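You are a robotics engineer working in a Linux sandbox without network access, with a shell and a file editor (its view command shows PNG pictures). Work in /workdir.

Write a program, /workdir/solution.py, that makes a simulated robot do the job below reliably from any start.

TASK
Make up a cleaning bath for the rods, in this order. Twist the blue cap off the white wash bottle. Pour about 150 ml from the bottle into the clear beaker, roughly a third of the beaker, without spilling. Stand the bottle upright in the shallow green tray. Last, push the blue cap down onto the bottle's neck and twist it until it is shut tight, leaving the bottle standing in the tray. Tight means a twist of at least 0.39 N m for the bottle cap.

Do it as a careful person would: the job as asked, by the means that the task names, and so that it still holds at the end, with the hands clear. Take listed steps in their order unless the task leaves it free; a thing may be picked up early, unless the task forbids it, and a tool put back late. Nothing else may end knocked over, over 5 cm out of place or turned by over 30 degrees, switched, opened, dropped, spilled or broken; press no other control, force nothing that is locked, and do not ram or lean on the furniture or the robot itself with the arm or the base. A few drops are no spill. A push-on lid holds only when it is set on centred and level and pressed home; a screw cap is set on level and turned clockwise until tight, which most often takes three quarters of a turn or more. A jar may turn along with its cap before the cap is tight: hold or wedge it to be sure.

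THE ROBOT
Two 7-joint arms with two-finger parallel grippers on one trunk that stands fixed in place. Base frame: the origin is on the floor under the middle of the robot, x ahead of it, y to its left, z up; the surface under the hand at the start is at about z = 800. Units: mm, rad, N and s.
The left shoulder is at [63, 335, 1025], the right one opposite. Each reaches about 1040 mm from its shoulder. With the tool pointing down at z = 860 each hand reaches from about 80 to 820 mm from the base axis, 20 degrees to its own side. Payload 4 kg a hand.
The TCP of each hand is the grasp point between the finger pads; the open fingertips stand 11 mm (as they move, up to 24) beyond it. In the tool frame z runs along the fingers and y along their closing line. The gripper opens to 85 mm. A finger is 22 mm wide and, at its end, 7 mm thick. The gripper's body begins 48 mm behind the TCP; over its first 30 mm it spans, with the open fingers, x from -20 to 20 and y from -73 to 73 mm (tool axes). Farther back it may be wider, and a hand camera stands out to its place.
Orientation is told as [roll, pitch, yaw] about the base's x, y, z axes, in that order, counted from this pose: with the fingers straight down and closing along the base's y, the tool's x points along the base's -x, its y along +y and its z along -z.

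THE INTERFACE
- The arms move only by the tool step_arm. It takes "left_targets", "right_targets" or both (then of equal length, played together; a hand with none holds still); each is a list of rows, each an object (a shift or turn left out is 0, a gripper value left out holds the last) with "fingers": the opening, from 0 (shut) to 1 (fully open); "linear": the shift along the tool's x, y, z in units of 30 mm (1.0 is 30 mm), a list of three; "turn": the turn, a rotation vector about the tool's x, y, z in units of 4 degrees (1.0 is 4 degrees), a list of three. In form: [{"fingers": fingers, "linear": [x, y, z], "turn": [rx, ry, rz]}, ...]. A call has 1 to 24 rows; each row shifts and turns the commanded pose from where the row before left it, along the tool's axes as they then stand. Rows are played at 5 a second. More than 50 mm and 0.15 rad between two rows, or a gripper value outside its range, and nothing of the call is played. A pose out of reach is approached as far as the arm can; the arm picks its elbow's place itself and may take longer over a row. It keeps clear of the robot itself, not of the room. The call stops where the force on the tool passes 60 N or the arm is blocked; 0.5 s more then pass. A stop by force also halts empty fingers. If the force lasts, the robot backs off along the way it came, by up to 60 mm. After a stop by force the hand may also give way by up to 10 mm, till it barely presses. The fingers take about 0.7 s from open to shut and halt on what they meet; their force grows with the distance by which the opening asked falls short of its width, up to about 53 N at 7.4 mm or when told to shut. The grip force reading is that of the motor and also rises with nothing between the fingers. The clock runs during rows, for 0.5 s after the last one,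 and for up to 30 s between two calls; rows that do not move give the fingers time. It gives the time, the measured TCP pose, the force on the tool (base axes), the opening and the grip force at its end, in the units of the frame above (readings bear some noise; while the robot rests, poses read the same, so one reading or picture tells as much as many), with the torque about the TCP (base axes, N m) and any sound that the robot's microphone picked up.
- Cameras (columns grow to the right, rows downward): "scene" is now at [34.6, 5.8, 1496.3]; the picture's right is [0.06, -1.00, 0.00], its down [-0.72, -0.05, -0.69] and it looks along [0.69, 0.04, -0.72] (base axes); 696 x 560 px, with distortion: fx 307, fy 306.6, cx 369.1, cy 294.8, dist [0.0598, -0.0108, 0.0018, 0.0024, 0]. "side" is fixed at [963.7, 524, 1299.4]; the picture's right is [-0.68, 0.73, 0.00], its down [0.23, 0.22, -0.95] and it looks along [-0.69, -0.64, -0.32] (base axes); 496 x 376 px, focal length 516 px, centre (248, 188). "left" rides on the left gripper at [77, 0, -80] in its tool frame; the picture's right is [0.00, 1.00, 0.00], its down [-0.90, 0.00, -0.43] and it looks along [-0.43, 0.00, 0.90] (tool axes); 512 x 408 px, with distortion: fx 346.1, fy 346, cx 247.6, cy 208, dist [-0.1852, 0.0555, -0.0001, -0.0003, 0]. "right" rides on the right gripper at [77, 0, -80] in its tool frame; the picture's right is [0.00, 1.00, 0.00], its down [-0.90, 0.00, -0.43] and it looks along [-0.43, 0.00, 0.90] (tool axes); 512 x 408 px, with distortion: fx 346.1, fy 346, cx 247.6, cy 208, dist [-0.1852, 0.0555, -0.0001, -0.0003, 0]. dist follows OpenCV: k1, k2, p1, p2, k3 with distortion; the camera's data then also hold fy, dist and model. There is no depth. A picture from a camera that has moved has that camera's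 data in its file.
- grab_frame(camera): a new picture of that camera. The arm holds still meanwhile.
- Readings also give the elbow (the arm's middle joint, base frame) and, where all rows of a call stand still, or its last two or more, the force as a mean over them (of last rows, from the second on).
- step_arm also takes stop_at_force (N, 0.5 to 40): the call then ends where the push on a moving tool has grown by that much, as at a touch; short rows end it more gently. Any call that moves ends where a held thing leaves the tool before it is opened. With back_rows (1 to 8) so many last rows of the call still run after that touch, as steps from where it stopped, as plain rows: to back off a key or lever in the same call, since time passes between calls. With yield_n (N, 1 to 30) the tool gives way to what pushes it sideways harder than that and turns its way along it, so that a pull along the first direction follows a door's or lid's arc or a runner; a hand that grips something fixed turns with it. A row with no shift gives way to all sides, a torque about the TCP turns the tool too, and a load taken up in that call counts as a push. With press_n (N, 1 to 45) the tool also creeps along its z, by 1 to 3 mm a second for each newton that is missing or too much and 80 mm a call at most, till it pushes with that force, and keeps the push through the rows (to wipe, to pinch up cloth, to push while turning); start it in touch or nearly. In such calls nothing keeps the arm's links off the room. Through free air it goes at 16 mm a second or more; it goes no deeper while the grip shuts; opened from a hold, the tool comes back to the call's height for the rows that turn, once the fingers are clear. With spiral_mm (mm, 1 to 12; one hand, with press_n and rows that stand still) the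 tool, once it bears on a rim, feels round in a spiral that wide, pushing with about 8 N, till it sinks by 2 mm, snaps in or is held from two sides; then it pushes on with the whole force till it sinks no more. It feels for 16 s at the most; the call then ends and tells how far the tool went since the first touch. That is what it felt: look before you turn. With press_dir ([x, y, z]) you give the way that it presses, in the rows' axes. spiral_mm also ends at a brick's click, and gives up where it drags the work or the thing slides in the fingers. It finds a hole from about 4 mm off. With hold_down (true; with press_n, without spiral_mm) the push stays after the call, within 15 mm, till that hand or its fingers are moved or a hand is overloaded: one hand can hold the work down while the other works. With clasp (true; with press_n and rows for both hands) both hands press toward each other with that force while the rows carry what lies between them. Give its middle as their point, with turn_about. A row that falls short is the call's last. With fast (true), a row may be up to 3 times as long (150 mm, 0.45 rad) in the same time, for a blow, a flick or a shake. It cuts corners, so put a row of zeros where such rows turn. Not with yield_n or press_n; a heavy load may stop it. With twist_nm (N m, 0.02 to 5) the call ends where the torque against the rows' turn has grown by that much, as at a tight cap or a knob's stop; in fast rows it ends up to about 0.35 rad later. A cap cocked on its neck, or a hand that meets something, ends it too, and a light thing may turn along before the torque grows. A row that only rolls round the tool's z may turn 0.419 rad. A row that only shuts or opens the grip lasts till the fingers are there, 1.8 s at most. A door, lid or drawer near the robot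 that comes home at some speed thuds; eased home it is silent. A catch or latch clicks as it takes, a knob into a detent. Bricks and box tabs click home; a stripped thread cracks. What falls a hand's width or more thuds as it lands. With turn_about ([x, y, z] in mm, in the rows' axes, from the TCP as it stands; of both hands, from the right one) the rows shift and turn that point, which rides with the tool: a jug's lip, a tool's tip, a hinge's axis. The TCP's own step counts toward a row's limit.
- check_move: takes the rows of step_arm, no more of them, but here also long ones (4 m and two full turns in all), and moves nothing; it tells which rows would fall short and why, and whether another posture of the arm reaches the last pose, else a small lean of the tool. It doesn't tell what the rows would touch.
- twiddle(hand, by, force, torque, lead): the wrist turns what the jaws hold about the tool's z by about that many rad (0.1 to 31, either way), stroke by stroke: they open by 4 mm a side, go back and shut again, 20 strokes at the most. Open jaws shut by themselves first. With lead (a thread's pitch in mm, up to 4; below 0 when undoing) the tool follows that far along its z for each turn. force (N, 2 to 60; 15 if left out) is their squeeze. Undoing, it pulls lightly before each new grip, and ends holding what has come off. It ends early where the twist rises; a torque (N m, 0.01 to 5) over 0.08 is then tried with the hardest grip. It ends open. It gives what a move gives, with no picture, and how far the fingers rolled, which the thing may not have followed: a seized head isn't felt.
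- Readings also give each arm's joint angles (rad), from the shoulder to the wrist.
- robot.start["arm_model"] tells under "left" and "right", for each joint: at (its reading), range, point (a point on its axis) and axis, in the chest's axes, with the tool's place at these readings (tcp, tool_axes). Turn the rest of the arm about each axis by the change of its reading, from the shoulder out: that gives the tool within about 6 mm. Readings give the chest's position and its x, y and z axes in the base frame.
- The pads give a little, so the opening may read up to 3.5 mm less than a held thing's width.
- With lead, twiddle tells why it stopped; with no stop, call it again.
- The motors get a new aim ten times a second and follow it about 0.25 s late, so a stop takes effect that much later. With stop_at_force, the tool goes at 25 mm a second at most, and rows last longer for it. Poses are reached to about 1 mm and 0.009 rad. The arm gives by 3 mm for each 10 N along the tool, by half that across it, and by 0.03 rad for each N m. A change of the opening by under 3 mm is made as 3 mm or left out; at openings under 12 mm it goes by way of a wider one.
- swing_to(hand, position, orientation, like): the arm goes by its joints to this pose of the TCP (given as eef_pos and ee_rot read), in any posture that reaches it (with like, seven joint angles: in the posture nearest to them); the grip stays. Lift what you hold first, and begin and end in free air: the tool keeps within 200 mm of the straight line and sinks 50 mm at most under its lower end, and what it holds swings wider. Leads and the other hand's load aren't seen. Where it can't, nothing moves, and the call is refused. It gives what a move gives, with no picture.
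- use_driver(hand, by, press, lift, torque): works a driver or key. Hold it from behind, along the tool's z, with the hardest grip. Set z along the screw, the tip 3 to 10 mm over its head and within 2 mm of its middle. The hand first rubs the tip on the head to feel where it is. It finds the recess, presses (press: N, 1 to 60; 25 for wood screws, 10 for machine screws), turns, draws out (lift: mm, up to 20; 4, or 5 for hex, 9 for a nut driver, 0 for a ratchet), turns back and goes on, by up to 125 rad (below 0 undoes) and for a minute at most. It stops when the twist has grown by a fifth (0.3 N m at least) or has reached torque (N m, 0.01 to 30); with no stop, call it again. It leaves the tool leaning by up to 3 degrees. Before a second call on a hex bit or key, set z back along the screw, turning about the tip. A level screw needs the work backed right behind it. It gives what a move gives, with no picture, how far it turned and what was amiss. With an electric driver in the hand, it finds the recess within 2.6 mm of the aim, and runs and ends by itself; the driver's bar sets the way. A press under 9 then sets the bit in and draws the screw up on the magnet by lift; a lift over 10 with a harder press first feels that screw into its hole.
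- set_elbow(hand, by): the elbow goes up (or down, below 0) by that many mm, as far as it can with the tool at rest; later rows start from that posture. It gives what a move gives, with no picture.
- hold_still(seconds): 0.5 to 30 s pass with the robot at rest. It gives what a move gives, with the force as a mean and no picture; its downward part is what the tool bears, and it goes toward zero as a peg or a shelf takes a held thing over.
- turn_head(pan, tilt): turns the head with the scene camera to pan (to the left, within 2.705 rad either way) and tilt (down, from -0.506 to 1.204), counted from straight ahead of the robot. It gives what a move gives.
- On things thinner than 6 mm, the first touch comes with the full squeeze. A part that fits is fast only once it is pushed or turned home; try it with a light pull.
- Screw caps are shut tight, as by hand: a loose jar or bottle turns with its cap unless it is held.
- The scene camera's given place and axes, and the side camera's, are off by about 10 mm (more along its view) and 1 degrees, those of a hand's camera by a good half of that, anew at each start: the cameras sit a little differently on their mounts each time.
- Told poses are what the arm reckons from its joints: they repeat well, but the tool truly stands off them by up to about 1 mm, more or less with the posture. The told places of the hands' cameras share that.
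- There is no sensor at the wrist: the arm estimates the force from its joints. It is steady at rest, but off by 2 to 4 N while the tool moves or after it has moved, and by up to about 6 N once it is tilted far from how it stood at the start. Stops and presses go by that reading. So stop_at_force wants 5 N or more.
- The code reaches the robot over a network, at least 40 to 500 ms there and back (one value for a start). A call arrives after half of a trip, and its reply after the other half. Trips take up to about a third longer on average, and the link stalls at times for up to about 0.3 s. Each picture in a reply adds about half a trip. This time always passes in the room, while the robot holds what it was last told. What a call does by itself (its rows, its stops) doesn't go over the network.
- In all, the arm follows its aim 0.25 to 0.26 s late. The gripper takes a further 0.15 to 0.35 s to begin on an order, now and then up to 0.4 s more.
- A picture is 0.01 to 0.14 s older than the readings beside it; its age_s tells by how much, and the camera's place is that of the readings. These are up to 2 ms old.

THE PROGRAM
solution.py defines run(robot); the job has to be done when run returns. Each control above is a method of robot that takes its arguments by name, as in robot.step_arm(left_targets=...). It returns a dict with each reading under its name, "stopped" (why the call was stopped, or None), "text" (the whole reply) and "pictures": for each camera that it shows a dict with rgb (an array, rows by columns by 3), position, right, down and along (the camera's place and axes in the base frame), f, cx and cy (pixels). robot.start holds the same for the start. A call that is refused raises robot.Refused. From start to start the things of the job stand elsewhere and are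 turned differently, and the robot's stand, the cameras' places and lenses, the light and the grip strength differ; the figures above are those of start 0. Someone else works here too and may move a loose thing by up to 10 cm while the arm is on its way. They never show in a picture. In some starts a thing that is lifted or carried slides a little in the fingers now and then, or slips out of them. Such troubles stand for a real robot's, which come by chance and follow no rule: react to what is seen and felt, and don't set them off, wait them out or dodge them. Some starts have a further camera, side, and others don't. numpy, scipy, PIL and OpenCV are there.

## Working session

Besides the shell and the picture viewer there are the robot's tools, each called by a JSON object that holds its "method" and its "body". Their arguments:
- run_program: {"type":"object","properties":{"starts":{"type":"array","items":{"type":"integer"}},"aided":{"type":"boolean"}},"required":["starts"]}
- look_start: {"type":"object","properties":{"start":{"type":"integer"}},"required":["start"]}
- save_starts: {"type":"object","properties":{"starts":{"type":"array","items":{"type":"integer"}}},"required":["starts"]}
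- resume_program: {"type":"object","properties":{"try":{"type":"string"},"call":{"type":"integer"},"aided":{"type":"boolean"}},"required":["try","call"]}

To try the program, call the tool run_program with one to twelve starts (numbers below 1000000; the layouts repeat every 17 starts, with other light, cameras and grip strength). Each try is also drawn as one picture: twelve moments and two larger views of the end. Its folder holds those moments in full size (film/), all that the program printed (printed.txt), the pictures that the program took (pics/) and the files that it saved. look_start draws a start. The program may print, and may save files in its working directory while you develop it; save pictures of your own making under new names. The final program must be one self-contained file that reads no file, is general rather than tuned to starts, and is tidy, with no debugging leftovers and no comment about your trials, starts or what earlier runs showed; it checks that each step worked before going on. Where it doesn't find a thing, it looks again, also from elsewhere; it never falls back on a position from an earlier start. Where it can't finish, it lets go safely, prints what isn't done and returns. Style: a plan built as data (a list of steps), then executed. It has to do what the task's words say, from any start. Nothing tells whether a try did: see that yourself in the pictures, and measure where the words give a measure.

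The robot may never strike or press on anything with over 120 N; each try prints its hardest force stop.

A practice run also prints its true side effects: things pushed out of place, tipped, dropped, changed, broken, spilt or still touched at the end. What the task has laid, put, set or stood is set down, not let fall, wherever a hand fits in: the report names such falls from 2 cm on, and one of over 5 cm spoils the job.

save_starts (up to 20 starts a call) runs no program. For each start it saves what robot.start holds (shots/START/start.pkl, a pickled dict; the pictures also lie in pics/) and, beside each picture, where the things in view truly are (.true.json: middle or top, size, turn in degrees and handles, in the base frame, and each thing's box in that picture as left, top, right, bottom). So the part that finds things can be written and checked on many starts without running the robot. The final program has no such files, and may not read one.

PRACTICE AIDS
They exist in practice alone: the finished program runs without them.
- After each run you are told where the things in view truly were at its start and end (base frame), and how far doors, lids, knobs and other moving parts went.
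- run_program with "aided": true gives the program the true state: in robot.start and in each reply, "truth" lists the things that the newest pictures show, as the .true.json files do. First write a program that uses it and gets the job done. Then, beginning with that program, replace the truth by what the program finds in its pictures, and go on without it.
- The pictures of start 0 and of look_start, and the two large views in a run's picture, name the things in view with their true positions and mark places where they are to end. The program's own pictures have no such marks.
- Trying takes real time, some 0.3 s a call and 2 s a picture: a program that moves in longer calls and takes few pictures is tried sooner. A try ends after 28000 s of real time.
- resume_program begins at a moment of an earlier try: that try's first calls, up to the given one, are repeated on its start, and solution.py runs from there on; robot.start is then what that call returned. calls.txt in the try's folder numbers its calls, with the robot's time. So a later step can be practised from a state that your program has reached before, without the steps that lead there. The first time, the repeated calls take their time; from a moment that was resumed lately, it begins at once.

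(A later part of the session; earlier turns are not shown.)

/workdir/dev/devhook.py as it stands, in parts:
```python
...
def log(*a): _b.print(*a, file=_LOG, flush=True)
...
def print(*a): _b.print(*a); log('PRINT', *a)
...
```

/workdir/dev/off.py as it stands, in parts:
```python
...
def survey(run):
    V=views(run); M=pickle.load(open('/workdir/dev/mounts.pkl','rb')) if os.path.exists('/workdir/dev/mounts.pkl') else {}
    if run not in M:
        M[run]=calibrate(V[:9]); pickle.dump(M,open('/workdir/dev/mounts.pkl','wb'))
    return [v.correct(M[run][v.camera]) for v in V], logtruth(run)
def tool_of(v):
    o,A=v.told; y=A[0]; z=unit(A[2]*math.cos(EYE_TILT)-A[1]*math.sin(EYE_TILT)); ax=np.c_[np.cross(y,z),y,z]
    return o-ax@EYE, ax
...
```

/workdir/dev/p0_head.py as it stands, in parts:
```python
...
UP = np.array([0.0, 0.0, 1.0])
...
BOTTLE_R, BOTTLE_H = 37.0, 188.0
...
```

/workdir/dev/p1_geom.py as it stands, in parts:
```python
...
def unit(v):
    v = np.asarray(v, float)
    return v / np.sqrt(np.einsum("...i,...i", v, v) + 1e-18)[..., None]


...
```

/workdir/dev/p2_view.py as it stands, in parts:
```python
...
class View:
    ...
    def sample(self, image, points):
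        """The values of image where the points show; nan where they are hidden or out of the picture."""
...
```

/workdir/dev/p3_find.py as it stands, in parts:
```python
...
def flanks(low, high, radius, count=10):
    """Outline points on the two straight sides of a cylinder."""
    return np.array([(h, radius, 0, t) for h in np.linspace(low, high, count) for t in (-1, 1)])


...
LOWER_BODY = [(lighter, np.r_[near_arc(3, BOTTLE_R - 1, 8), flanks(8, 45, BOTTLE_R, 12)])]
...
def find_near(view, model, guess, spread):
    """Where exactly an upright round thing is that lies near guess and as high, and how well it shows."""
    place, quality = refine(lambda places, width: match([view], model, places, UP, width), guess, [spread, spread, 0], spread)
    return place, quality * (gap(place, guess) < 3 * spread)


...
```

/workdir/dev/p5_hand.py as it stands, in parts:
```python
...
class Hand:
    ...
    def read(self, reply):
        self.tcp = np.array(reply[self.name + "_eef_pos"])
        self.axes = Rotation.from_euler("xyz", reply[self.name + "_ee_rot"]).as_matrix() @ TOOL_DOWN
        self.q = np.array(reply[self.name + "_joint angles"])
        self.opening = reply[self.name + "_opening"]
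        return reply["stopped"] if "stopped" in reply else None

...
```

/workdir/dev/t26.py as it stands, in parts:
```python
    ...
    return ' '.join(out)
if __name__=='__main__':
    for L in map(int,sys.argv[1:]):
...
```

{"method": "run_program", "body": {"starts": [35,36,37,38,39,40], "aided": true}}

```text
start 35: the program crashed; ended at 76 s after 26 calls; force stops 0; side effects: none; picture: runs/012_start35/film.png
truly, at the start (base frame, mm): tool wash bottle middle [681.0, -38.0, 894.0], turned 34.0 degrees; cleaning beaker middle [756.0, 189.0, 855.0], turned 93.0 degrees; green rod tray top [529.0, 67.0, 804.0], turned 44.0 degrees; bottle cap middle [681.0, -38.0, 983.0], turned 34.0 degrees; carbide rod blank middle [469.0, -377.0, 894.0], turned 180.0 degrees; carbide rod blank middle [385.0, -376.0, 894.0], turned 180.0 degrees; green rod tray middle [529.0, 67.0, 808.0], turned 44.0 degrees; carbide rod blank middle [385.0, -418.0, 894.0], turned -110.0 degrees; oil felt tin middle [330.0, 258.0, 808.0], turned 180.0 degrees; aluminium rod pallet middle [432.0, -419.0, 833.0], turned 180.0 degrees; carbide rod blank middle [385.0, -460.0, 894.0], turned -40.0 degrees; felt oiling block middle [340.0, 378.0, 812.0], turned -165.0 degrees; steel setting block middle [732.0, -232.0, 811.0], turned 180.0 degrees; ruby tipped master pin middle [325.0, -450.0, 852.0], turned 180.0 degrees
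truly, at the end (base frame, mm): tool wash bottle middle [681.0, -38.0, 894.0], turned 34.0 degrees; cleaning beaker middle [756.0, 189.0, 855.0], turned 93.0 degrees; green rod tray top [529.0, 67.0, 804.0], turned 44.0 degrees; bottle cap middle [681.0, -38.0, 983.0], turned 34.0 degrees; steel setting block middle [732.0, -232.0, 811.0], turned 180.0 degrees; green rod tray middle [529.0, 67.0, 808.0], turned 44.0 degrees; station power selector middle [888.0, 150.0, 895.0], turned to 60.0 degrees (shut 0.0, open 60.0); demagnetiser lid middle [986.0, -127.0, 874.0], turned to -0.0 degrees (shut 0.0, open 105.0); reset button middle [940.0, 105.0, 882.0], slid to -0.0 (shut 0.0, open 4.0); demag button middle [939.0, 161.0, 882.0], slid to -0.0 (shut 0.0, open 4.0); carbide rod blank middle [469.0, -377.0, 894.0], turned 180.0 degrees; stop button middle [993.0, 111.0, 882.0], slid to -0.0 (shut 0.0, open 4.0); fluted ball-nose rod middle [1008.0, -261.0, 906.0], turned 180.0 degrees; blow button middle [989.0, 171.0, 882.0], slid to -0.0 (shut 0.0, open 4.0); carbide rod blank middle [385.0, -376.0, 894.0], turned 180.0 degrees; oil felt tin middle [330.0, 258.0, 808.0], turned 180.0 degrees
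truly, parts that move: station power selector turns from 0 (shut) to 60 (open) degrees: 60 at the start, 60 to 60 on the way, 60 at the end; demagnetiser lid turns from 0 (shut) to 105 (open) degrees: -0 at the start, -0 to -0 on the way, -0 at the end; ink pad lid turns from 0 (shut) to 180 (open) degrees: 180 at the start, 180 to 180 on the way, 180 at the end; reset button slides from 0 (shut) to 4 (open) mm: -0 at the start, -0 to -0 on the way, -0 at the end; demag button slides from 0 (shut) to 4 (open) mm: -0 at the start, -0 to -0 on the way, -0 at the end; stop button slides from 0 (shut) to 4 (open) mm: -0 at the start, -0 to -0 on the way, -0 at the end; blow button slides from 0 (shut) to 4 (open) mm: -0 at the start, -0 to -0 on the way, -0 at the end
twist the cap off the bottle: the bottle does not show where it should
Traceback (most recent call last):
  File "solution.py", line 1346, in run
    try: _run(PROXY)
         ~~~~^^^^^^^
  File "solution.py", line 1298, in run
    if not attempt(job, name, step, 6):
           ~~~~~~~^^^^^^^^^^^^^^^^^^^^
  File "solution.py", line 1287, in attempt
    job.recover()
    ~~~~~~~~~~~^^
  File "solution.py", line 1239, in recover
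    if gap(self.capper.pose, self.room.bottle) < BOTTLE_R:
       ~~~^^^^^^^^^^^^^^^^^^^^^^^^^^^^^^^^^^^^
  File "solution.py", line 80, in gap
    return np.linalg.norm((a - b)[..., :2], axis=-1)
                           ~~^~~
ValueError: operands could not be broadcast together with shapes (6,) (3,)

start 36: the program ran to its end; ended at 344 s after 144 calls; force stops 0; side effects: none; picture: runs/012_start36/film.png
truly, at the start (base frame, mm): tool wash bottle middle [641.0, -10.0, 894.0], turned -81.0 degrees; cleaning beaker middle [487.0, 89.0, 855.0], turned 111.0 degrees; green rod tray top [287.0, -102.0, 804.0], turned -79.0 degrees; carbide rod blank middle [419.0, -376.0, 894.0], turned 180.0 degrees; carbide rod blank middle [335.0, -376.0, 894.0], turned 180.0 degrees; bottle cap middle [641.0, -10.0, 983.0], turned -81.0 degrees; carbide rod blank middle [335.0, -418.0, 894.0], turned -110.0 degrees; felt oiling block middle [290.0, 202.0, 812.0], turned -165.0 degrees; oil felt tin middle [280.0, 82.0, 808.0], turned 180.0 degrees; carbide rod blank middle [335.0, -460.0, 894.0], turned -40.0 degrees; green rod tray middle [287.0, -102.0, 808.0], turned -79.0 degrees; aluminium rod pallet middle [382.0, -418.0, 833.0], turned 180.0 degrees; ruby tipped master pin middle [275.0, -450.0, 852.0], turned 180.0 degrees; steel setting block middle [682.0, -232.0, 811.0], turned 180.0 degrees; master pin stand middle [275.0, -450.0, 820.0], turned 180.0 degrees; bench brush middle [517.0, 397.0, 822.0], turned -160.0 degrees
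truly, at the end (base frame, mm): tool wash bottle middle [280.0, -92.0, 903.0], turned -33.0 degrees; cleaning beaker middle [487.0, 89.0, 855.0], turned 111.0 degrees; green rod tray top [287.0, -102.0, 804.0], turned -79.0 degrees; bottle cap middle [280.0, -92.0, 992.0], turned -2.0 degrees; green rod tray middle [287.0, -102.0, 808.0], turned -79.0 degrees; carbide rod blank middle [335.0, -376.0, 894.0], turned 180.0 degrees; carbide rod blank middle [419.0, -376.0, 894.0], turned 180.0 degrees; carbide rod blank middle [335.0, -418.0, 894.0], turned -110.0 degrees; carbide rod blank middle [335.0, -460.0, 894.0], turned -40.0 degrees; oil felt tin middle [280.0, 82.0, 808.0], turned 180.0 degrees; aluminium rod pallet middle [382.0, -418.0, 833.0], turned 180.0 degrees; ruby tipped master pin middle [275.0, -450.0, 852.0], turned 180.0 degrees; master pin stand middle [275.0, -450.0, 820.0], turned 180.0 degrees
truly, parts that move: station power selector turns from 0 (shut) to 60 (open) degrees: 60 at the start, 60 to 60 on the way, 60 at the end; demag button slides from 0 (shut) to 4 (open) mm: -0 at the start, -0 to -0 on the way, -0 at the end; ink pad lid turns from 0 (shut) to 180 (open) degrees: 180 at the start, 180 to 180 on the way, 180 at the end; demagnetiser lid turns from 0 (shut) to 105 (open) degrees: -0 at the start, -0 to -0 on the way, -0 at the end; reset button slides from 0 (shut) to 4 (open) mm: -0 at the start, -0 to -0 on the way, -0 at the end; stop button slides from 0 (shut) to 4 (open) mm: -0 at the start, -0 to -0 on the way, -0 at the end; blow button slides from 0 (shut) to 4 (open) mm: -0 at the start, -0 to -0 on the way, -0 at the end; station emergency stop slides from 0 (shut) to 6 (open) mm: 0 at the start, 0 to 0 on the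 way, 0 at the end
Done, with about 154 ml in the beaker.

start 37: the program crashed; ended at 96 s after 35 calls; force stops 0; side effects: none; picture: runs/012_start37/film.png
truly, at the start (base frame, mm): tool wash bottle middle [788.0, -75.0, 894.0], turned -36.0 degrees; cleaning beaker middle [656.0, 110.0, 855.0], turned -143.0 degrees; green rod tray top [562.0, -111.0, 804.0], turned 112.0 degrees; carbide rod blank middle [385.0, -376.0, 894.0], turned 180.0 degrees; oil felt tin middle [376.0, 180.0, 808.0], turned 180.0 degrees; carbide rod blank middle [385.0, -418.0, 894.0], turned -110.0 degrees; carbide rod blank middle [469.0, -377.0, 894.0], turned 180.0 degrees; felt oiling block middle [386.0, 300.0, 812.0], turned -165.0 degrees; carbide rod blank middle [385.0, -460.0, 894.0], turned -40.0 degrees; aluminium rod pallet middle [432.0, -419.0, 833.0], turned 180.0 degrees; ruby tipped master pin middle [325.0, -450.0, 852.0], turned 180.0 degrees
truly, at the end (base frame, mm): tool wash bottle middle [510.0, 51.0, 894.0], turned 24.0 degrees; cleaning beaker middle [656.0, 110.0, 855.0], turned -143.0 degrees; green rod tray top [562.0, -111.0, 804.0], turned 112.0 degrees; bottle cap middle [510.0, 51.0, 983.0], turned 24.0 degrees; green rod tray middle [562.0, -111.0, 808.0], turned 112.0 degrees; oil felt tin middle [376.0, 180.0, 808.0], turned 180.0 degrees; felt oiling block middle [386.0, 300.0, 812.0], turned -165.0 degrees; bench brush middle [567.0, 397.0, 822.0], turned -160.0 degrees; carbide rod blank middle [469.0, -377.0, 894.0], turned 180.0 degrees; carbide rod blank middle [385.0, -376.0, 894.0], turned 180.0 degrees; steel setting block middle [732.0, -232.0, 811.0], turned 180.0 degrees; carbide rod blank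 middle [385.0, -418.0, 894.0], turned -110.0 degrees; station power selector middle [888.0, 150.0, 895.0], turned to 60.0 degrees (shut 0.0, open 60.0); wiping cloth middle [758.0, 341.0, 801.0], its own corners [[834.0, 436.0, 802.0], [669.0, 418.0, 801.0], [684.0, 252.0, 801.0], [850.0, 270.0, 801.0]], 100% lying open; carbide rod blank middle [385.0, -460.0, 894.0], turned -40.0 degrees; aluminium rod pallet middle [432.0, -419.0, 833.0], turned 180.0 degrees
truly, parts that move: station power selector turns from 0 (shut) to 60 (open) degrees: 60 at the start, 60 to 60 on the way, 60 at the end; demagnetiser lid turns from 0 (shut) to 105 (open) degrees: -0 at the start, -0 to -0 on the way, -0 at the end; station emergency stop slides from 0 (shut) to 6 (open) mm: 0 at the start, 0 to 0 on the way, 0 at the end; reset button slides from 0 (shut) to 4 (open) mm: -0 at the start, -0 to -0 on the way, -0 at the end; demag button slides from 0 (shut) to 4 (open) mm: -0 at the start, -0 to -0 on the way, -0 at the end
twist the cap off the bottle: the bottle does not show where it should
Traceback (most recent call last):
  File "solution.py", line 1346, in run
    try: _run(PROXY)
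         ~~~~^^^^^^^
  File "solution.py", line 1298, in run
    if not attempt(job, name, step, 6):
           ~~~~~~~^^^^^^^^^^^^^^^^^^^^
  File "solution.py", line 1287, in attempt
    job.recover()
    ~~~~~~~~~~~^^
  File "solution.py", line 1239, in recover
    if gap(self.capper.pose, self.room.bottle) < BOTTLE_R:
       ~~~^^^^^^^^^^^^^^^^^^^^^^^^^^^^^^^^^^^^
  File "solution.py", line 80, in gap
    return np.linalg.norm((a - b)[..., :2], axis=-1)
                           ~~^~~
ValueError: operands could not be broadcast together with shapes (6,) (3,)

start 38: the program crashed; ended at 73 s after 25 calls; force stops 0; side effects: none; picture: runs/012_start38/film.png
truly, at the start (base frame, mm): tool wash bottle middle [648.0, -81.0, 894.0], turned 159.0 degrees; cleaning beaker middle [546.0, 144.0, 855.0], turned -66.0 degrees; green rod tray top [298.0, -152.0, 804.0], turned -157.0 degrees; carbide rod blank middle [419.0, -376.0, 894.0], turned -180.0 degrees; carbide rod blank middle [335.0, -376.0, 894.0], turned -180.0 degrees; carbide rod blank middle [335.0, -418.0, 894.0], turned -110.0 degrees; bottle cap middle [648.0, -81.0, 983.0], turned 159.0 degrees; carbide rod blank middle [335.0, -460.0, 894.0], turned -40.0 degrees; aluminium rod pallet middle [382.0, -418.0, 833.0], turned -180.0 degrees; felt oiling block middle [290.0, 145.0, 812.0], turned -165.0 degrees; green rod tray middle [298.0, -152.0, 808.0], turned -157.0 degrees; oil felt tin middle [280.0, 25.0, 808.0], turned -180.0 degrees; ruby tipped master pin middle [275.0, -450.0, 852.0], turned -180.0 degrees; master pin stand middle [275.0, -450.0, 820.0], turned -180.0 degrees; steel setting block middle [682.0, -232.0, 811.0], turned -180.0 degrees
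truly, at the end (base frame, mm): tool wash bottle middle [648.0, -81.0, 894.0], turned 159.0 degrees; cleaning beaker middle [546.0, 144.0, 855.0], turned -66.0 degrees; green rod tray top [298.0, -152.0, 804.0], turned -157.0 degrees; bottle cap middle [648.0, -81.0, 983.0], turned 159.0 degrees; steel setting block middle [682.0, -232.0, 811.0], turned -180.0 degrees; demagnetiser lid middle [936.0, -127.0, 874.0], turned to -0.0 degrees (shut 0.0, open 105.0); carbide rod blank middle [419.0, -376.0, 894.0], turned -180.0 degrees; fluted ball-nose rod middle [958.0, -261.0, 906.0], turned -180.0 degrees; green rod tray middle [298.0, -152.0, 808.0], turned -157.0 degrees; station power selector middle [838.0, 150.0, 895.0], turned to 60.0 degrees (shut 0.0, open 60.0); reset button middle [890.0, 105.0, 882.0], slid to -0.0 (shut 0.0, open 4.0); carbide rod blank middle [335.0, -376.0, 894.0], turned -180.0 degrees; oil felt tin middle [280.0, 25.0, 808.0], turned -180.0 degrees; aluminium rod pallet middle [382.0, -418.0, 833.0], turned -180.0 degrees; demag button middle [889.0, 161.0, 882.0], slid to -0.0 (shut 0.0, open 4.0); stop button middle [943.0, 111.0, 882.0], slid to -0.0 (shut 0.0, open 4.0)
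truly, parts that move: station power selector turns from 0 (shut) to 60 (open) degrees: 60 at the start, 60 to 60 on the way, 60 at the end; demag button slides from 0 (shut) to 4 (open) mm: -0 at the start, -0 to -0 on the way, -0 at the end; reset button slides from 0 (shut) to 4 (open) mm: -0 at the start, -0 to -0 on the way, -0 at the end; ink pad lid turns from 0 (shut) to 180 (open) degrees: 180 at the start, 180 to 180 on the way, 180 at the end; demagnetiser lid turns from 0 (shut) to 105 (open) degrees: -0 at the start, -0 to -0 on the way, -0 at the end; stop button slides from 0 (shut) to 4 (open) mm: -0 at the start, -0 to -0 on the way, -0 at the end
twist the cap off the bottle: the bottle does not show where it should
Traceback (most recent call last):
  File "solution.py", line 1346, in run
    try: _run(PROXY)
         ~~~~^^^^^^^
  File "solution.py", line 1298, in run
    if not attempt(job, name, step, 6):
           ~~~~~~~^^^^^^^^^^^^^^^^^^^^
  File "solution.py", line 1287, in attempt
    job.recover()
    ~~~~~~~~~~~^^
  File "solution.py", line 1239, in recover
    if gap(self.capper.pose, self.room.bottle) < BOTTLE_R:
       ~~~^^^^^^^^^^^^^^^^^^^^^^^^^^^^^^^^^^^^
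  File "solution.py", line 80, in gap
    return np.linalg.norm((a - b)[..., :2], axis=-1)
                           ~~^~~
ValueError: operands could not be broadcast together with shapes (6,) (3,)

start 39: the program crashed; ended at 133 s after 43 calls; force stops 0; side effects: wash bottle is still touched; wash bottle/cap is still touched; picture: runs/012_start39/film.png
truly, at the start (base frame, mm): tool wash bottle middle [526.0, -188.0, 894.0], turned 95.0 degrees; cleaning beaker middle [585.0, 73.0, 855.0], turned 16.0 degrees; green rod tray top [392.0, -172.0, 804.0], turned -109.0 degrees; bottle cap middle [526.0, -188.0, 983.0], turned 95.0 degrees; carbide rod blank middle [419.0, -376.0, 894.0], turned -180.0 degrees; carbide rod blank middle [335.0, -376.0, 894.0], turned -180.0 degrees; carbide rod blank middle [335.0, -418.0, 894.0], turned -110.0 degrees; felt oiling block middle [290.0, 128.0, 812.0], turned -165.0 degrees; carbide rod blank middle [335.0, -460.0, 894.0], turned -40.0 degrees; oil felt tin middle [280.0, 8.0, 808.0], turned -180.0 degrees; aluminium rod pallet middle [382.0, -418.0, 833.0], turned -180.0 degrees; green rod tray middle [392.0, -172.0, 808.0], turned -109.0 degrees; ruby tipped master pin middle [275.0, -450.0, 852.0], turned -180.0 degrees; master pin stand middle [275.0, -450.0, 820.0], turned -180.0 degrees
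truly, at the end (base frame, mm): tool wash bottle middle [702.0, 73.0, 929.0], turned 80.0 degrees; cleaning beaker middle [585.0, 73.0, 855.0], turned 16.0 degrees; green rod tray top [392.0, -172.0, 804.0], turned -109.0 degrees; felt oiling block middle [290.0, 128.0, 812.0], turned -165.0 degrees; oil felt tin middle [280.0, 8.0, 808.0], turned -180.0 degrees; wiping cloth middle [708.0, 342.0, 801.0], its own corners [[784.0, 437.0, 802.0], [619.0, 418.0, 801.0], [634.0, 252.0, 801.0], [800.0, 270.0, 801.0]], 100% lying open; station emergency stop middle [1004.0, 137.0, 899.0], slid to 0.0 (shut 0.0, open 6.0); demagnetiser lid middle [936.0, -127.0, 874.0], turned to -0.0 degrees (shut 0.0, open 105.0); steel setting block middle [682.0, -232.0, 811.0], turned -180.0 degrees; green rod tray middle [392.0, -172.0, 808.0], turned -109.0 degrees; bench brush middle [517.0, 397.0, 822.0], turned -160.0 degrees; fluted ball-nose rod middle [958.0, -261.0, 906.0], turned -180.0 degrees
truly, parts that move: station power selector turns from 0 (shut) to 60 (open) degrees: 60 at the start, 60 to 60 on the way, 60 at the end; demag button slides from 0 (shut) to 4 (open) mm: -0 at the start, -0 to -0 on the way, -0 at the end; demagnetiser lid turns from 0 (shut) to 105 (open) degrees: -0 at the start, -0 to -0 on the way, -0 at the end; reset button slides from 0 (shut) to 4 (open) mm: -0 at the start, -0 to -0 on the way, -0 at the end; stop button slides from 0 (shut) to 4 (open) mm: -0 at the start, -0 to -0 on the way, -0 at the end; station emergency stop slides from 0 (shut) to 6 (open) mm: 0 at the start, 0 to 0 on the way, 0 at the end
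pour 150 ml into the beaker: the right arm was stopped: stopped in row 12 (right hand): the held thing left the tool; the commanded pose is now the measured one
Traceback (most recent call last):
  File "solution.py", line 1346, in run
    try: _run(PROXY)
         ~~~~^^^^^^^
  File "solution.py", line 1298, in run
    if not attempt(job, name, step, 6):
           ~~~~~~~^^^^^^^^^^^^^^^^^^^^
  File "solution.py", line 1287, in attempt
    job.recover()
    ~~~~~~~~~~~^^
  File "solution.py", line 1239, in recover
    if gap(self.capper.pose, self.room.bottle) < BOTTLE_R:
       ~~~^^^^^^^^^^^^^^^^^^^^^^^^^^^^^^^^^^^^
  File "solution.py", line 80, in gap
    return np.linalg.norm((a - b)[..., :2], axis=-1)
                           ~~^~~
ValueError: operands could not be broadcast together with shapes (6,) (3,)

start 40: the program ran to its end; ended at 302 s after 144 calls; force stops 0; side effects: none; picture: runs/012_start40/film.png
truly, at the start (base frame, mm): tool wash bottle middle [527.0, -92.0, 894.0], turned 88.0 degrees; cleaning beaker middle [403.0, 30.0, 855.0], turned 76.0 degrees; green rod tray top [351.0, -143.0, 804.0], turned -37.0 degrees; bottle cap middle [527.0, -92.0, 983.0], turned 88.0 degrees; carbide rod blank middle [369.0, -376.0, 894.0], turned -180.0 degrees; carbide rod blank middle [285.0, -376.0, 894.0], turned -180.0 degrees; carbide rod blank middle [285.0, -418.0, 894.0], turned -110.0 degrees; carbide rod blank middle [285.0, -460.0, 894.0], turned -40.0 degrees; aluminium rod pallet middle [332.0, -418.0, 833.0], turned -180.0 degrees; oil felt tin middle [230.0, 81.0, 808.0], turned -180.0 degrees; felt oiling block middle [240.0, 201.0, 812.0], turned -165.0 degrees; green rod tray middle [351.0, -143.0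, 808.0], turned -37.0 degrees; bench brush middle [467.0, 397.0, 822.0], turned -160.0 degrees; station power selector middle [788.0, 150.0, 895.0], turned to 60.0 degrees (shut 0.0, open 60.0); ruby tipped master pin middle [225.0, -450.0, 852.0], turned -180.0 degrees; steel setting block middle [632.0, -232.0, 811.0], turned -180.0 degrees
truly, at the end (base frame, mm): tool wash bottle middle [351.0, -140.0, 903.0], turned 115.0 degrees; cleaning beaker middle [403.0, 30.0, 855.0], turned 76.0 degrees; green rod tray top [351.0, -143.0, 804.0], turned -37.0 degrees; bottle cap middle [351.0, -140.0, 992.0], turned 180.0 degrees; carbide rod blank middle [369.0, -376.0, 894.0], turned -180.0 degrees; carbide rod blank middle [285.0, -376.0, 894.0], turned -180.0 degrees; green rod tray middle [351.0, -143.0, 808.0], turned -37.0 degrees; carbide rod blank middle [285.0, -418.0, 894.0], turned -110.0 degrees; aluminium rod pallet middle [332.0, -418.0, 833.0], turned -180.0 degrees; carbide rod blank middle [285.0, -460.0, 894.0], turned -40.0 degrees; steel setting block middle [632.0, -232.0, 811.0], turned -180.0 degrees; ruby tipped master pin middle [225.0, -450.0, 852.0], turned -180.0 degrees; master pin stand middle [225.0, -450.0, 820.0], turned -180.0 degrees; oil felt tin middle [230.0, 81.0, 808.0], turned -180.0 degrees
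truly, parts that move: station power selector turns from 0 (shut) to 60 (open) degrees: 60 at the start, 60 to 60 on the way, 60 at the end; demag button slides from 0 (shut) to 4 (open) mm: -0 at the start, -0 to -0 on the way, -0 at the end; reset button slides from 0 (shut) to 4 (open) mm: -0 at the start, -0 to -0 on the way, -0 at the end; blow button slides from 0 (shut) to 4 (open) mm: -0 at the start, -0 to -0 on the way, -0 at the end; demagnetiser lid turns from 0 (shut) to 105 (open) degrees: -0 at the start, -0 to -0 on the way, -0 at the end; stop button slides from 0 (shut) to 4 (open) mm: -0 at the start, -0 to -0 on the way, -0 at the end
Done, with about 146 ml in the beaker.
```

```bash
cd /workdir; sed -i 's/return np.linalg.norm((a - b)\[..., :2\], axis=-1)/return np.linalg.norm(a[..., :2] - b[..., :2], axis=-1)/' dev/p1_geom.py; W=130 ./lg 012_start35 012_start37 012_start38 | grep -v "NOTE plan\| plan "; tail -32 runs/012_start39/log.txt | head -18 | cut -c1-260
```

```text
== 012_start35
 find bottle [682.1 -39.17 800. ] 0.84
 find beaker [757.52 189.36 800. ] 0.56
 find tray [529.19 68.21 809. ] 0.79
 find bottle [681.21 -38.31 800. ] 0.94
 see bottle [680.41 -40.55 800. ] 0.62
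 see bottle [664.77 -63.28 800. ] 0.0
PRINT twist the cap off the bottle: the bottle does not show where it should
ValueError: operands could not be broadcast together with shapes (6,) (3,) 
cpu 28.14444266
== 012_start37
 find bottle [788.03 -75.49 800. ] 0.92
 find beaker [656.5 109.26 800. ] 0.72
 find tray [ 561.02 -109.68 809. ] 0.74
 find bottle [787.51 -75.06 800. ] 0.93
 see bottle [788.92 -75.5 800. ] 0.99
 see bottle [787.5 -75.58 800. ] 0.99
33 step_arm 94.2  STOP stopped in row 8 (left hand): the force on the tool changed by as much as was asked; the c 
 see bottle [492.2 35.07 800. ] 0.0
PRINT twist the cap off the bottle: the bottle does not show where it should
ValueError: operands could not be broadcast together with shapes (6,) (3,) 
cpu 30.31130462
== 012_start38
 find bottle [649.06 -81.37 800. ] 0.86
 find beaker [547.18 144.04 800. ] 0.64
 find tray [ 299.84 -154.59 809. ] 0.7
 find bottle [651.77 -81.63 800. ] 0.8
 see bottle [ 634.37 -105.9 800. ] 0.0
PRINT twist the cap off the bottle: the bottle does not show where it should
ValueError: operands could not be broadcast together with shapes (6,) (3,) 
cpu 27.632998315
      r [525.2, 12.9, 1179.5] [0.0, -0.221, 0.784] F[0.5, -2.1, 1.6] Tz-0.01 o37.1 g48.1 q[0.28, 0.65, -0.99, 0.73, 0.61, 1.73, 3.02]
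39 PIC 17 right {"bottle": [[527.0, -189.0, 894.0], 0], "beaker": [[585.0, 73.0, 855.0], 0], "cap": [[527.0, 14.0, 1168.0], 13], "tray": [[392.0, -172.0, 808.0], 0]}
40 PIC 18 scene {"bottle": [[527.0, -189.0, 894.0], 0], "beaker": [[585.0, 73.0, 855.0], 0], "cap": [[527.0, 14.0, 1168.0], 13], "tray": [[392.0, -172.0, 808.0], 0]}
   NOTE find beaker [585.49  73.58 800.  ] 0.96
41 step_arm 127.8 {'left_targets': 24}    
      l [703.9, -2.8, 930.7] [0.007, -1.136, -1.522] F[1.8, -2.9, -5.0] Tz-0.45 o72.0 g48.8 q[0.24, 1.07, 0.36, 1.1, -1.52, 1.42, -1.04]
42 step_arm 129.6 {'left_targets': 5}    
      l [701.9, 70.5, 930.0] [0.01, -1.136, -1.581] F[1.4, -2.8, -4.7] Tz-0.58 o72.0 g48.8 q[0.12, 1.1, 0.36, 1.04, -1.44, 1.55, -1.01]
   NOTE steer [ 381.38   73.58 1067.47   -0.      0.81    0.  ] [2.03]
43 step_arm 133.0 {'right_targets': 12} STOP stopped in row 12 (right hand): the held thing left the tool; the commanded pose is now th   
      r [381.2, 73.1, 1072.1] [-0.002, -0.761, 0.001] F[1.0, -1.0, 0.8] Tz-0.03 o0.0 g22.2 q[0.8, 0.4, -0.71, 1.66, 1.08, 1.3, 1.29]
      >> heard: thud, thud
PRINT pour 150 ml into the beaker: the right arm was stopped: stopped in row 12 (right hand): the held thing left the tool; the commanded pose is now the measured one
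Traceback (most recent call last):
  File "solution.py", line 1346, in run
    try: _run(PROXY)
         ~~~~^^^^^^^
  File "solution.py", line 1298, in run
```

```bash
cd /workdir; W=130 ./lg 012_start36 012_start40 | grep -v " plan "; for r in 35 37 38; do grep PIC runs/012_start$r/log.txt | tail -2 | cut -c1-200; done
```

```text
== 012_start36
 find bottle [640.07 -10.3 800. ] 0.86
 find beaker [486.81 88.93 800. ] 0.79
 find tray [ 286.3 -102.32 809. ] 0.75
 find bottle [639.24 -11.06 800. ] 0.94
 see bottle [640.64 -9.68 800. ] 0.66
 see bottle [640.33 -11.24 800. ] 0.62
31 step_arm 96.4  STOP stopped in row 7 (right hand): the force on the tool changed by as much as was asked; the 
 see bottle [502.71 -77.8 800. ] 0.52
 see cap [504.46 -67.52 991. ] 0.81
 see cap [504.57 -67.82 991. ] 0.72
44 twiddle 162.8 {'hand': 'left', 'by': -12.0, 'force': 50, 'lead': -4.0} STOP it has come off its thread and is still held -6.999
 cap and mouth [505.55 -67.49 988. ] 0.95 [-2.98 -0.18 5.61 0. ] 0.85
 find beaker [487.14 88.15 800. ] 0.74
 find beaker [486.21 87. 800. ] 0.73
 beaker [486.18 86.15 800. ] 0.86
 pour 80.0 13.5 0.62 38.68 0.7
 pour 83.0 27.0 0.64 93.64 0.68
 pour 84.61 34.75 0.5 125.2 0.68
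 pour 85.32 41.75 0.54 153.7 0.68
 poured 42.0 0.47 154.72
 find tray [ 285.96 -104.49 809. ] 0.72
 find tray [ 285.19 -102.59 809. ] 0.76
106 step_arm 266.9  STOP stopped in row 7 (right hand): the force on the tool changed by as much as was asked; the 
 see bottle [280.23 -93.64 809. ] 0.75
 find tray [ 284.96 -101.87 809. ] 0.75
 cap and mouth [277.93 -94.13 997. ] 0.88 [-3.27 0.02 6.22 0. ] 0.88
118 step_arm 286.0  STOP stopped in row 7 (left hand): the force on the tool changed by as much as was asked; the c 
 height 6.79
 height 6.59
 height 4.7
 turned [-2.6 0.02 4.61] -0.0 3.14 False
 see cap [ 278.4 -92. 1001. ] 0.78
 see cap [ 278.3 -92.54 1001. ] 0.68
131 twiddle 323.9 {'hand': 'left', 'by': 10.0, 'force': 30, 'torque': 0.6, 'lead': 4.0} STOP the twist at the wrist rose to the to
 twiddled the twist at the wrist rose to the torque asked for 4.4
 see cap [ 279.64 -93.3 1000. ] 0.84
 find bottle [278.46 -93.3 809. ] 0.92
 find tray [ 284.99 -102.98 809. ] 0.81
 end [278.46 -93.3 809. ] [ 284.99 -102.98 809. ]
PRINT Done, with about 154 ml in the beaker.
cpu 37.758019345
== 012_start40
 find bottle [526.05 -92.32 800. ] 0.95
 find beaker [402.2 30.15 800. ] 0.86
 find tray [ 352.64 -143.51 809. ] 0.77
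 find bottle [524.87 -91.36 800. ] 0.96
 see bottle [526.14 -92.19 800. ] 0.64
 see bottle [526.05 -92.83 800. ] 0.61
31 step_arm 86.1  STOP stopped in row 7 (right hand): the force on the tool changed by as much as was asked; the 
 see bottle [509.32 -69.53 800. ] 0.43
 see cap [509.21 -67.44 991. ] 0.83
 see cap [509.41 -67.69 991. ] 0.77
44 twiddle 147.9 {'hand': 'left', 'by': -12.0, 'force': 50, 'lead': -4.0} STOP it has come off its thread and is still held -6.999
 cap and mouth [509.39 -67.65 988. ] 0.92 [-0.87 0.39 5.8 0.02] 0.89
 find beaker [401.52 30.46 800. ] 0.93
 find beaker [401.14 29.9 800. ] 0.83
 beaker [401.13 29.25 800. ] 0.79
 pour 80.0 11.75 0.61 31.55 0.8
 pour 83.0 25.25 0.61 86.52 0.79
 pour 84.81 35.75 0.57 129.27 0.78
 pour 85.41 39.75 0.44 145.56 0.77
 poured 39.75 0.56 145.56
 find tray [ 348.85 -145.54 809. ] 0.69
 find tray [ 348.72 -142.05 809. ] 0.58
106 step_arm 233.2  STOP stopped in row 7 (right hand): the force on the tool changed by as much as was asked; the 
 see bottle [ 351.53 -140.82 809. ] 0.79
 find tray [ 348.23 -139.76 809. ] 0.57
 cap and mouth [ 350.44 -140.08 997. ] 0.86 [-1.57 0.54 -5.13 0.03] 0.77
118 step_arm 248.6  STOP stopped in row 7 (left hand): the force on the tool changed by as much as was asked; the c 
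 height 5.82
 height 5.72
 height 3.93
 turned [-0.51 0.54 -6.93] 0.01 3.14 False
 see cap [ 349.01 -139.55 1001. ] 0.76
 see cap [ 349.12 -140.04 1001. ] 0.66
131 twiddle 284.5 {'hand': 'left', 'by': 10.0, 'force': 30, 'torque': 0.6, 'lead': 4.0} STOP the twist at the wrist rose to the to
 twiddled the twist at the wrist rose to the torque asked for 4.4
 see cap [ 349.84 -139.06 1000. ] 0.83
 find bottle [ 349.73 -138.81 809. ] 0.91
 find tray [ 348.41 -142.23 809. ] 0.85
 end [ 349.73 -138.81 809. ] [ 348.41 -142.23 809. ]
PRINT Done, with about 146 ml in the beaker.
cpu 32.058741475
24 PIC 12 right {"bottle": [[681.0, -38.0, 894.0], 0], "beaker": [[756.0, 189.0, 855.0], 0], "cap": [[681.0, -38.0, 983.0], 0], "tray": [[529.0, 67.0, 808.0], 0]}
26 PIC 13 right {"bottle": [[681.0, -38.0, 894.0], 0], "beaker": [[756.0, 189.0, 855.0], 0], "cap": [[681.0, -38.0, 983.0], 0], "tray": [[529.0, 67.0, 808.0], 0]}
27 PIC 13 left {"bottle": [[788.0, -75.0, 894.0], 0], "beaker": [[656.0, 110.0, 855.0], 0], "cap": [[788.0, -75.0, 983.0], 0], "tray": [[562.0, -111.0, 808.0], 0]}
35 PIC 14 left {"bottle": [[510.0, 51.0, 894.0], 0], "beaker": [[656.0, 110.0, 855.0], 0], "cap": [[510.0, 51.0, 983.0], 0], "tray": [[562.0, -111.0, 808.0], 0]}
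23 PIC 11 scene {"bottle": [[648.0, -81.0, 894.0], 0], "beaker": [[546.0, 144.0, 855.0], 0], "cap": [[648.0, -81.0, 983.0], 0], "tray": [[298.0, -152.0, 808.0], 0]}
25 PIC 12 right {"bottle": [[648.0, -81.0, 894.0], 0], "beaker": [[546.0, 144.0, 855.0], 0], "cap": [[648.0, -81.0, 983.0], 0], "tray": [[298.0, -152.0, 808.0], 0]}
```

```bash
cd /workdir; ./pic 012_start35 3 0.9 12 13 012_start37:14 012_start38:12 012_start36:14 012_start40:14
```

```text
(no output)
```

View /workdir/pics/m.png

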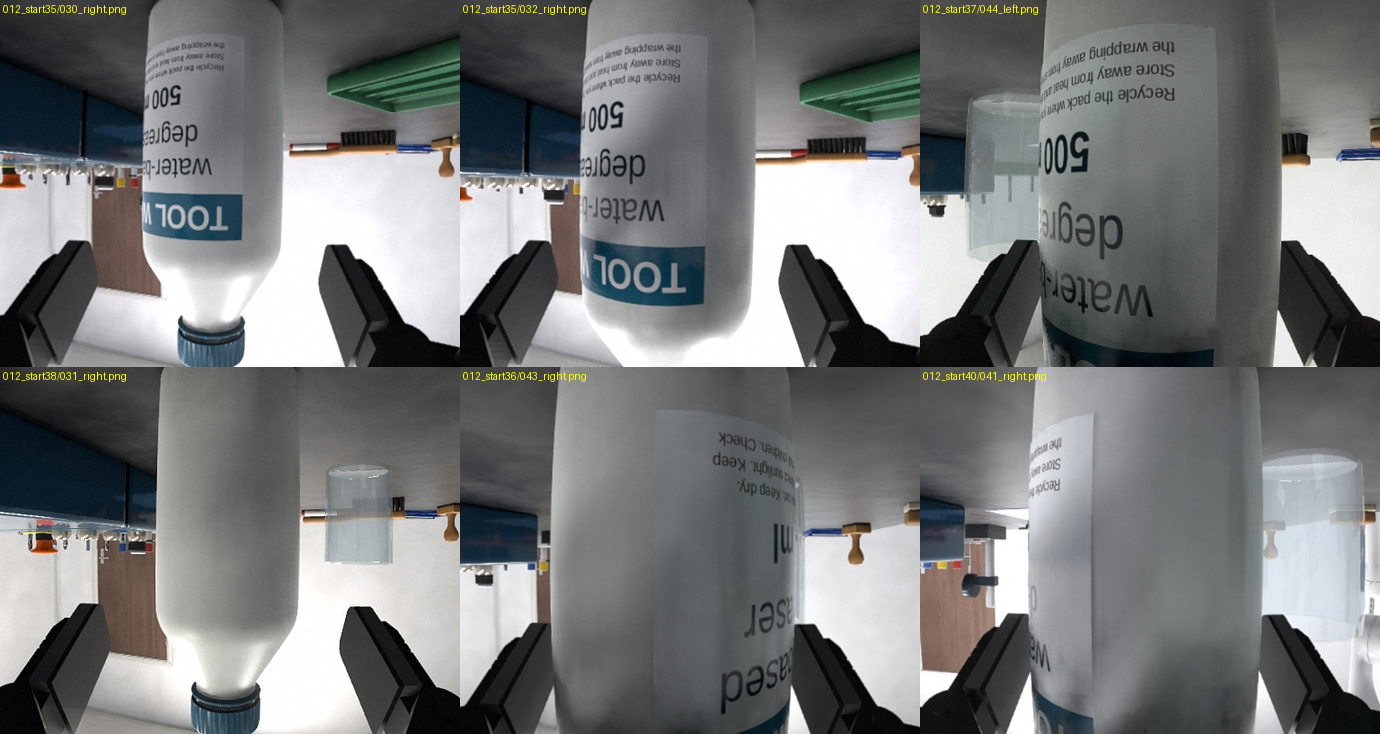

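```bash
cd /workdir/dev; cat off.py; cat t25.py | head -40
```

```text
# offline harness
import json, glob, os, sys, pickle, time, re
from PIL import Image
def parts(*names):
    for n in names: exec(compile(open('/workdir/dev/'+n).read(), n, 'exec'), globals())
parts(*sorted(os.path.basename(f) for f in glob.glob('/workdir/dev/p[0-9]_*.py')))
np.set_printoptions(precision=2, suppress=True, linewidth=200)
def load(f):
    d=json.load(open(f[:-4]+'.json')); d['rgb']=np.array(Image.open(f).convert('RGB'))
    v=View(f[:-4].split('_')[-1],d); v.file=f; return v
def views(run, start=False):
    return [load(f) for f in sorted(glob.glob(f'/workdir/runs/{run}/pics/*.png')) if start or '/000_' not in f]
def truth(layout):
    T={}
    for f in glob.glob(f'/workdir/shots/{layout%17}/pics/*.true.json'):
        for t in json.load(open(f))['things']:
            if 'centre' in t: T[t['name']]=t
    return T
def logtruth(run):
    T={}
    for l in open(f'/workdir/runs/{run}/log.txt'):
        if ' PIC ' in l:
            for k,v in json.loads(l[l.index('{'):]).items(): T.setdefault(k,np.array(v[0]))
    return T
def crop(img,x0,y0,x1,y1,s):
    return cv2.resize(img[max(0,int(y0)):int(y1),max(0,int(x0)):int(x1)],None,fx=s,fy=s,interpolation=cv2.INTER_CUBIC)
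def gray(a,lo=None,hi=None):
    a=np.nan_to_num(np.asarray(a,float)); lo=a.min() if lo is None else lo; hi=a.max() if hi is None else hi
    return np.clip((a-lo)/(hi-lo+1e-9)*255,0,255).astype(np.uint8)
def save(name,ims,cols=None):
    cols=cols or len(ims); h=max(i.shape[0] for i in ims); w=max(i.shape[1] for i in ims)
    W=np.zeros((h*math.ceil(len(ims)/cols),w*cols,3),np.uint8)
    for k,i in enumerate(ims):
        if i.ndim==2: i=np.dstack([i]*3)
        W[(k//cols)*h:(k//cols)*h+i.shape[0],(k%cols)*w:(k%cols)*w+i.shape[1]]=i
    Image.fromarray(W).save('/workdir/pics/'+name+'.png')
def mark(img,px,col=(255,0,0),s=1,off=(0,0)):
    for p in np.reshape(px,(-1,2)):
        if np.all(np.abs(p)<5000): cv2.circle(img,(int(round((p[0]-off[0]+.5)*s-.5)),int(round((p[1]-off[1]+.5)*s-.5))),1 if s>1.5 else 0,col,-1)
    return img
SURV=[f'009_start{s}' for s in (18,20,21,24,25,27,28,32)]
def survey(run):
    V=views(run); M=pickle.load(open('/workdir/dev/mounts.pkl','rb')) if os.path.exists('/workdir/dev/mounts.pkl') else {}
    if run not in M:
        M[run]=calibrate(V[:9]); pickle.dump(M,open('/workdir/dev/mounts.pkl','wb'))
    return [v.correct(M[run][v.camera]) for v in V], logtruth(run)
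def tool_of(v):
    o,A=v.told; y=A[0]; z=unit(A[2]*math.cos(EYE_TILT)-A[1]*math.sin(EYE_TILT)); ax=np.c_[np.cross(y,z),y,z]
    return o-ax@EYE, ax
def pictruth(run):
    out=[]
    for l in open(f'/workdir/runs/{run}/log.txt'):
        if ' PIC ' in l: out.append({k:(np.array(v[0]),v[1]) for k,v in json.loads(l[l.index('{'):]).items()})
    return out
def overlay(v,model,foot,axis,s=3,half=70):
    c=v.project(np.array(foot)); x0,y0=int(max(0,c[0]-half)),int(max(0,c[1]-half))
    im=crop(v.rgb,x0,y0,x0+2*half,y0+2*half,s)
    for _,sh in model: mark(im,v.project(outline(v,sh,np.array(foot)[None],axis,0)[1]),s=s,off=(x0,y0))
    return im
def pours(run):
    """(before view, beaker, [(tilt, view)]) from the log"""
    V,_=survey(run); n=0; out=[]; before=None
    for l in open(f'/workdir/runs/{run}/log.txt'):
        if ' PIC ' in l: n+=1
        if 'NOTE beaker' in l: before=V[n-1]; bk=np.array([float(x) for x in l[l.index('[')+1:l.index(']')].split()]); out=[]
        if 'NOTE pour ' in l: out.append((float(l.split()[2]),V[n-1]))
        if 'NOTE poured' in l: out.append((0,V[n-1]))
    return before,bk,out
exec(open('/workdir/dev/off.py').read())
def fhc(view,tcp,axes,w,pen):
    def score(trials, width):
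        lean = trials[:, 3]
        upward = np.c_[np.sin(lean), 0 * lean, -np.cos(lean)]
        return match([view], CAP, tcp + trials[:, :3] @ axes.T, upward @ axes.T, width) - lean ** 2 - (((trials[:,:3]-[0,0,CAP_SINK])/[pen,8,pen])**2).sum(1)
    return refine(score, [0, 0, CAP_SINK, 0], [3, 0.7, 3, 0.05], w)
for run in sys.argv[1:]:
    V,_=survey(run); T=pictruth(run); last=None
    for i,(v,t) in enumerate(zip(V,T)):
        if v.camera=='scene' or 'cap' not in t: continue
        tcp,ax=tool_of(v); tr=ax.T@(t['cap'][0]-tcp)-[0,0,8]
        if np.linalg.norm(tr)<12 and (last is None or np.linalg.norm(tcp-last)>5):
            last=tcp; print(run,i+1,tr.round(1),*[f'| {c[:3].round(1)} {c[3]:.2f} {q:.2f}' for c,q in (fhc(v,tcp,ax,5,30),fhc(v,tcp,ax,2.5,30))])
```

```bash
cd /workdir/dev; cat > t28.py <<'E'
exec(open('/workdir/dev/off.py').read())
def cases(kind):
    out=[]
    for run in sorted(os.listdir('/workdir/runs')):
        if run<'010' or not os.path.exists(f'/workdir/runs/{run}/log.txt'): continue
        V=None; n=0
        for l in open(f'/workdir/runs/{run}/log.txt'):
            if ' PIC ' in l: n+=1; T=json.loads(l[l.index('{'):])
            if 'NOTE '+kind in l and 'bottle' in T:
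                V=V or survey(run)[0]; out.append((run,n,V[n-1],np.array(T['bottle'][0])-94*UP))
    return out
def mk(scale,w=1):
    def edge(view,points):
        inside,_,outside=view.sample(view.light,points)
        return 2*np.tanh(np.abs(inside-outside)/scale)-1 if w==2 else np.tanh(np.abs(inside-outside)/scale)
    return edge
if __name__=='__main__':
    M={'old':LOWER_BODY,'abs80':[(mk(.3),flanks(8,80,BOTTLE_R,24))],'abs80.15':[(mk(.15),flanks(8,80,BOTTLE_R,24))],'abs130':[(mk(.3),flanks(8,130,BOTTLE_R,30))],
       'mix':[(mk(.3),flanks(8,80,BOTTLE_R,20)),(lighter,flanks(8,45,BOTTLE_R,6))]}
    print(list(M)); rng=np.random.default_rng(0)
    for run,n,v,foot in cases('see bottle'):
        tcp,ax=tool_of(v); f=unit(ax[:,2]*[1,1,0]); s=np.cross(UP,f); line=f'{run} {n} d{(foot-tcp)@f:4.0f}'
        for m in M.values():
            R=[find_near(v,m,foot+np.r_[rng.normal(0,4,2),0],6) for _ in range(4)]; E=np.array([[(p-foot)@f,(p-foot)@s] for p,q in R]); k=np.abs(E).sum(1).argmax()
            line+=f' | {E[k][0]:5.1f} {E[k][1]:5.1f} {R[k][1]:.2f}'
        print(line)
E
python3 t28.py
```

```text
['old', 'abs80', 'abs80.15', 'abs130', 'mix']
011_start22 12 d  66 |  -0.4  -0.9 0.91 |  -1.3  -0.9 0.90 |  -2.0  -0.9 0.98 |  -0.9  -1.1 0.76 |  -1.3  -0.9 0.90
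011_start22 13 d  32 |  -0.8  -1.0 0.79 |  -0.8  -1.0 0.70 |   0.1  -1.1 0.83 |  -0.6  -1.1 0.53 |  -0.8  -1.0 0.73
011_start22 42 d   0 |  -1.0  -1.3 0.79 |  -0.7  -1.2 0.73 |  -0.9  -1.1 0.86 |  -0.4  -1.3 0.79 |  -0.6  -1.2 0.76
011_start23 12 d  67 |  -0.2   0.3 0.68 |  -0.9   0.4 0.59 |  -1.7   0.3 0.80 |  -1.2   0.2 0.64 |  -1.3   0.3 0.58
011_start23 13 d  33 |  -0.1   0.7 0.66 |  -0.4   0.6 0.64 |  -0.5   0.6 0.84 |   0.1   0.6 0.67 |  -0.4   0.6 0.61
011_start23 14 d  -3 | -20.7   9.1 0.00 |  -0.3   0.6 0.69 |  -0.5   0.5 0.89 |  -0.4   0.6 0.73 |  -0.6   0.5 0.64
011_start23 42 d  -1 |  -0.5   1.3 0.80 |   0.5   1.6 0.66 |  -0.5   1.3 0.90 |  -0.6   1.3 0.76 |  -0.5   1.3 0.76
011_start35 12 d  64 |   0.0  -1.2 0.91 |  -1.1  -1.1 0.91 |  -3.3  -0.7 0.98 |  -1.1  -1.1 0.80 |  -1.0  -1.1 0.91
011_start35 13 d  32 |  25.5   6.9 0.00 |  -1.6  -0.9 0.75 |  -2.1  -0.9 0.85 |  -0.3  -1.1 0.65 |  -1.3  -0.9 0.75
011_start35 14 d  -2 |  16.5   5.9 0.50 |  18.1   5.8 0.54 |  18.4   5.7 0.00 |  -0.8  -1.0 0.72 |  18.1   5.8 0.00
012_start35 12 d  67 |  -2.7  -0.1 0.62 |   0.6  -1.0 0.60 |   0.8  -1.3 0.69 |  -1.4  -0.5 0.73 |  -2.2  -0.3 0.64
012_start35 13 d  34 | -28.6   9.1 0.00 |  -1.0  -0.1 0.69 |  -1.9  -0.2 0.80 |  -0.9  -0.3 0.75 | -54.0  17.6 0.00
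012_start36 12 d  66 |   0.1   0.4 0.67 |  -1.3   0.5 0.71 |  -0.7   0.6 0.83 |  -1.4   0.4 0.78 |  -2.0   0.4 0.69
012_start36 13 d  32 |  -1.2   0.4 0.61 |  -1.9   0.4 0.73 |  -2.4   0.3 0.85 |  -1.0   0.4 0.76 |  -1.6   0.4 0.71
012_start36 14 d  -1 | -16.2   7.4 0.00 |  -0.5   0.7 0.71 |  -0.7   0.6 0.83 |  -0.5   0.7 0.73 |  -0.3   0.7 0.63
012_start36 41 d  10 |  -1.0   0.3 0.73 |  -0.6   0.3 0.75 |  -0.4   0.4 0.89 |  -0.3   0.3 0.77 |  -0.5   0.3 0.75
012_start37 12 d  66 |   1.0  -0.5 0.99 |  -1.0  -0.5 1.00 |  -1.1  -0.3 1.00 |   1.3  -0.5 0.85 |  -0.7  -0.5 1.00
012_start37 13 d  31 |  -0.3  -0.5 1.00 |   0.3  -0.7 0.97 |   1.1  -0.8 0.99 |   1.0  -0.6 0.90 |   0.1  -0.6 0.97
012_start37 14 d  -1 | -22.9   7.6 0.00 |  -0.2  -0.5 0.62 |   1.2  -0.2 0.71 |   0.9  -0.2 0.65 |  -0.3  -0.5 0.54
012_start38 12 d  65 | -27.9   6.8 0.00 |  -0.5   0.5 0.72 |   1.0   0.8 0.82 |  -0.1   0.3 0.80 |  -0.4   0.3 0.65
012_start39 12 d  66 |   0.4   0.5 0.92 |  -2.3   1.0 0.84 |  -2.5   1.0 0.97 |  -2.3   0.9 0.65 |  -2.2   0.9 0.86
012_start39 13 d  31 |   0.7   0.4 0.75 |  -0.3   0.5 0.66 |   0.2   0.5 0.81 |   0.4   0.4 0.51 |  -0.3   0.5 0.69
012_start40 12 d  67 |  -0.3   0.9 0.64 |   8.4  -1.3 0.42 |   6.9  -0.8 0.59 |  -1.6   0.8 0.61 |  -1.6   0.9 0.59
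012_start40 13 d  32 |  -1.0   1.0 0.61 |  11.7  -2.9 0.47 |  11.6  -2.9 0.68 |   0.9   0.4 0.56 |  -0.9   0.9 0.61
012_start40 14 d  -0 | -21.1   8.3 0.00 | -13.0  -4.1 0.54 |  -1.5   0.6 0.87 |  -5.8  -1.2 0.42 |  -1.3   0.6 0.61
012_start40 41 d   1 |  -0.6   0.9 0.79 | -22.0   9.0 0.00 |  -0.2   1.1 0.86 |  -0.7   0.9 0.76 |  -0.7   0.9 0.69
```

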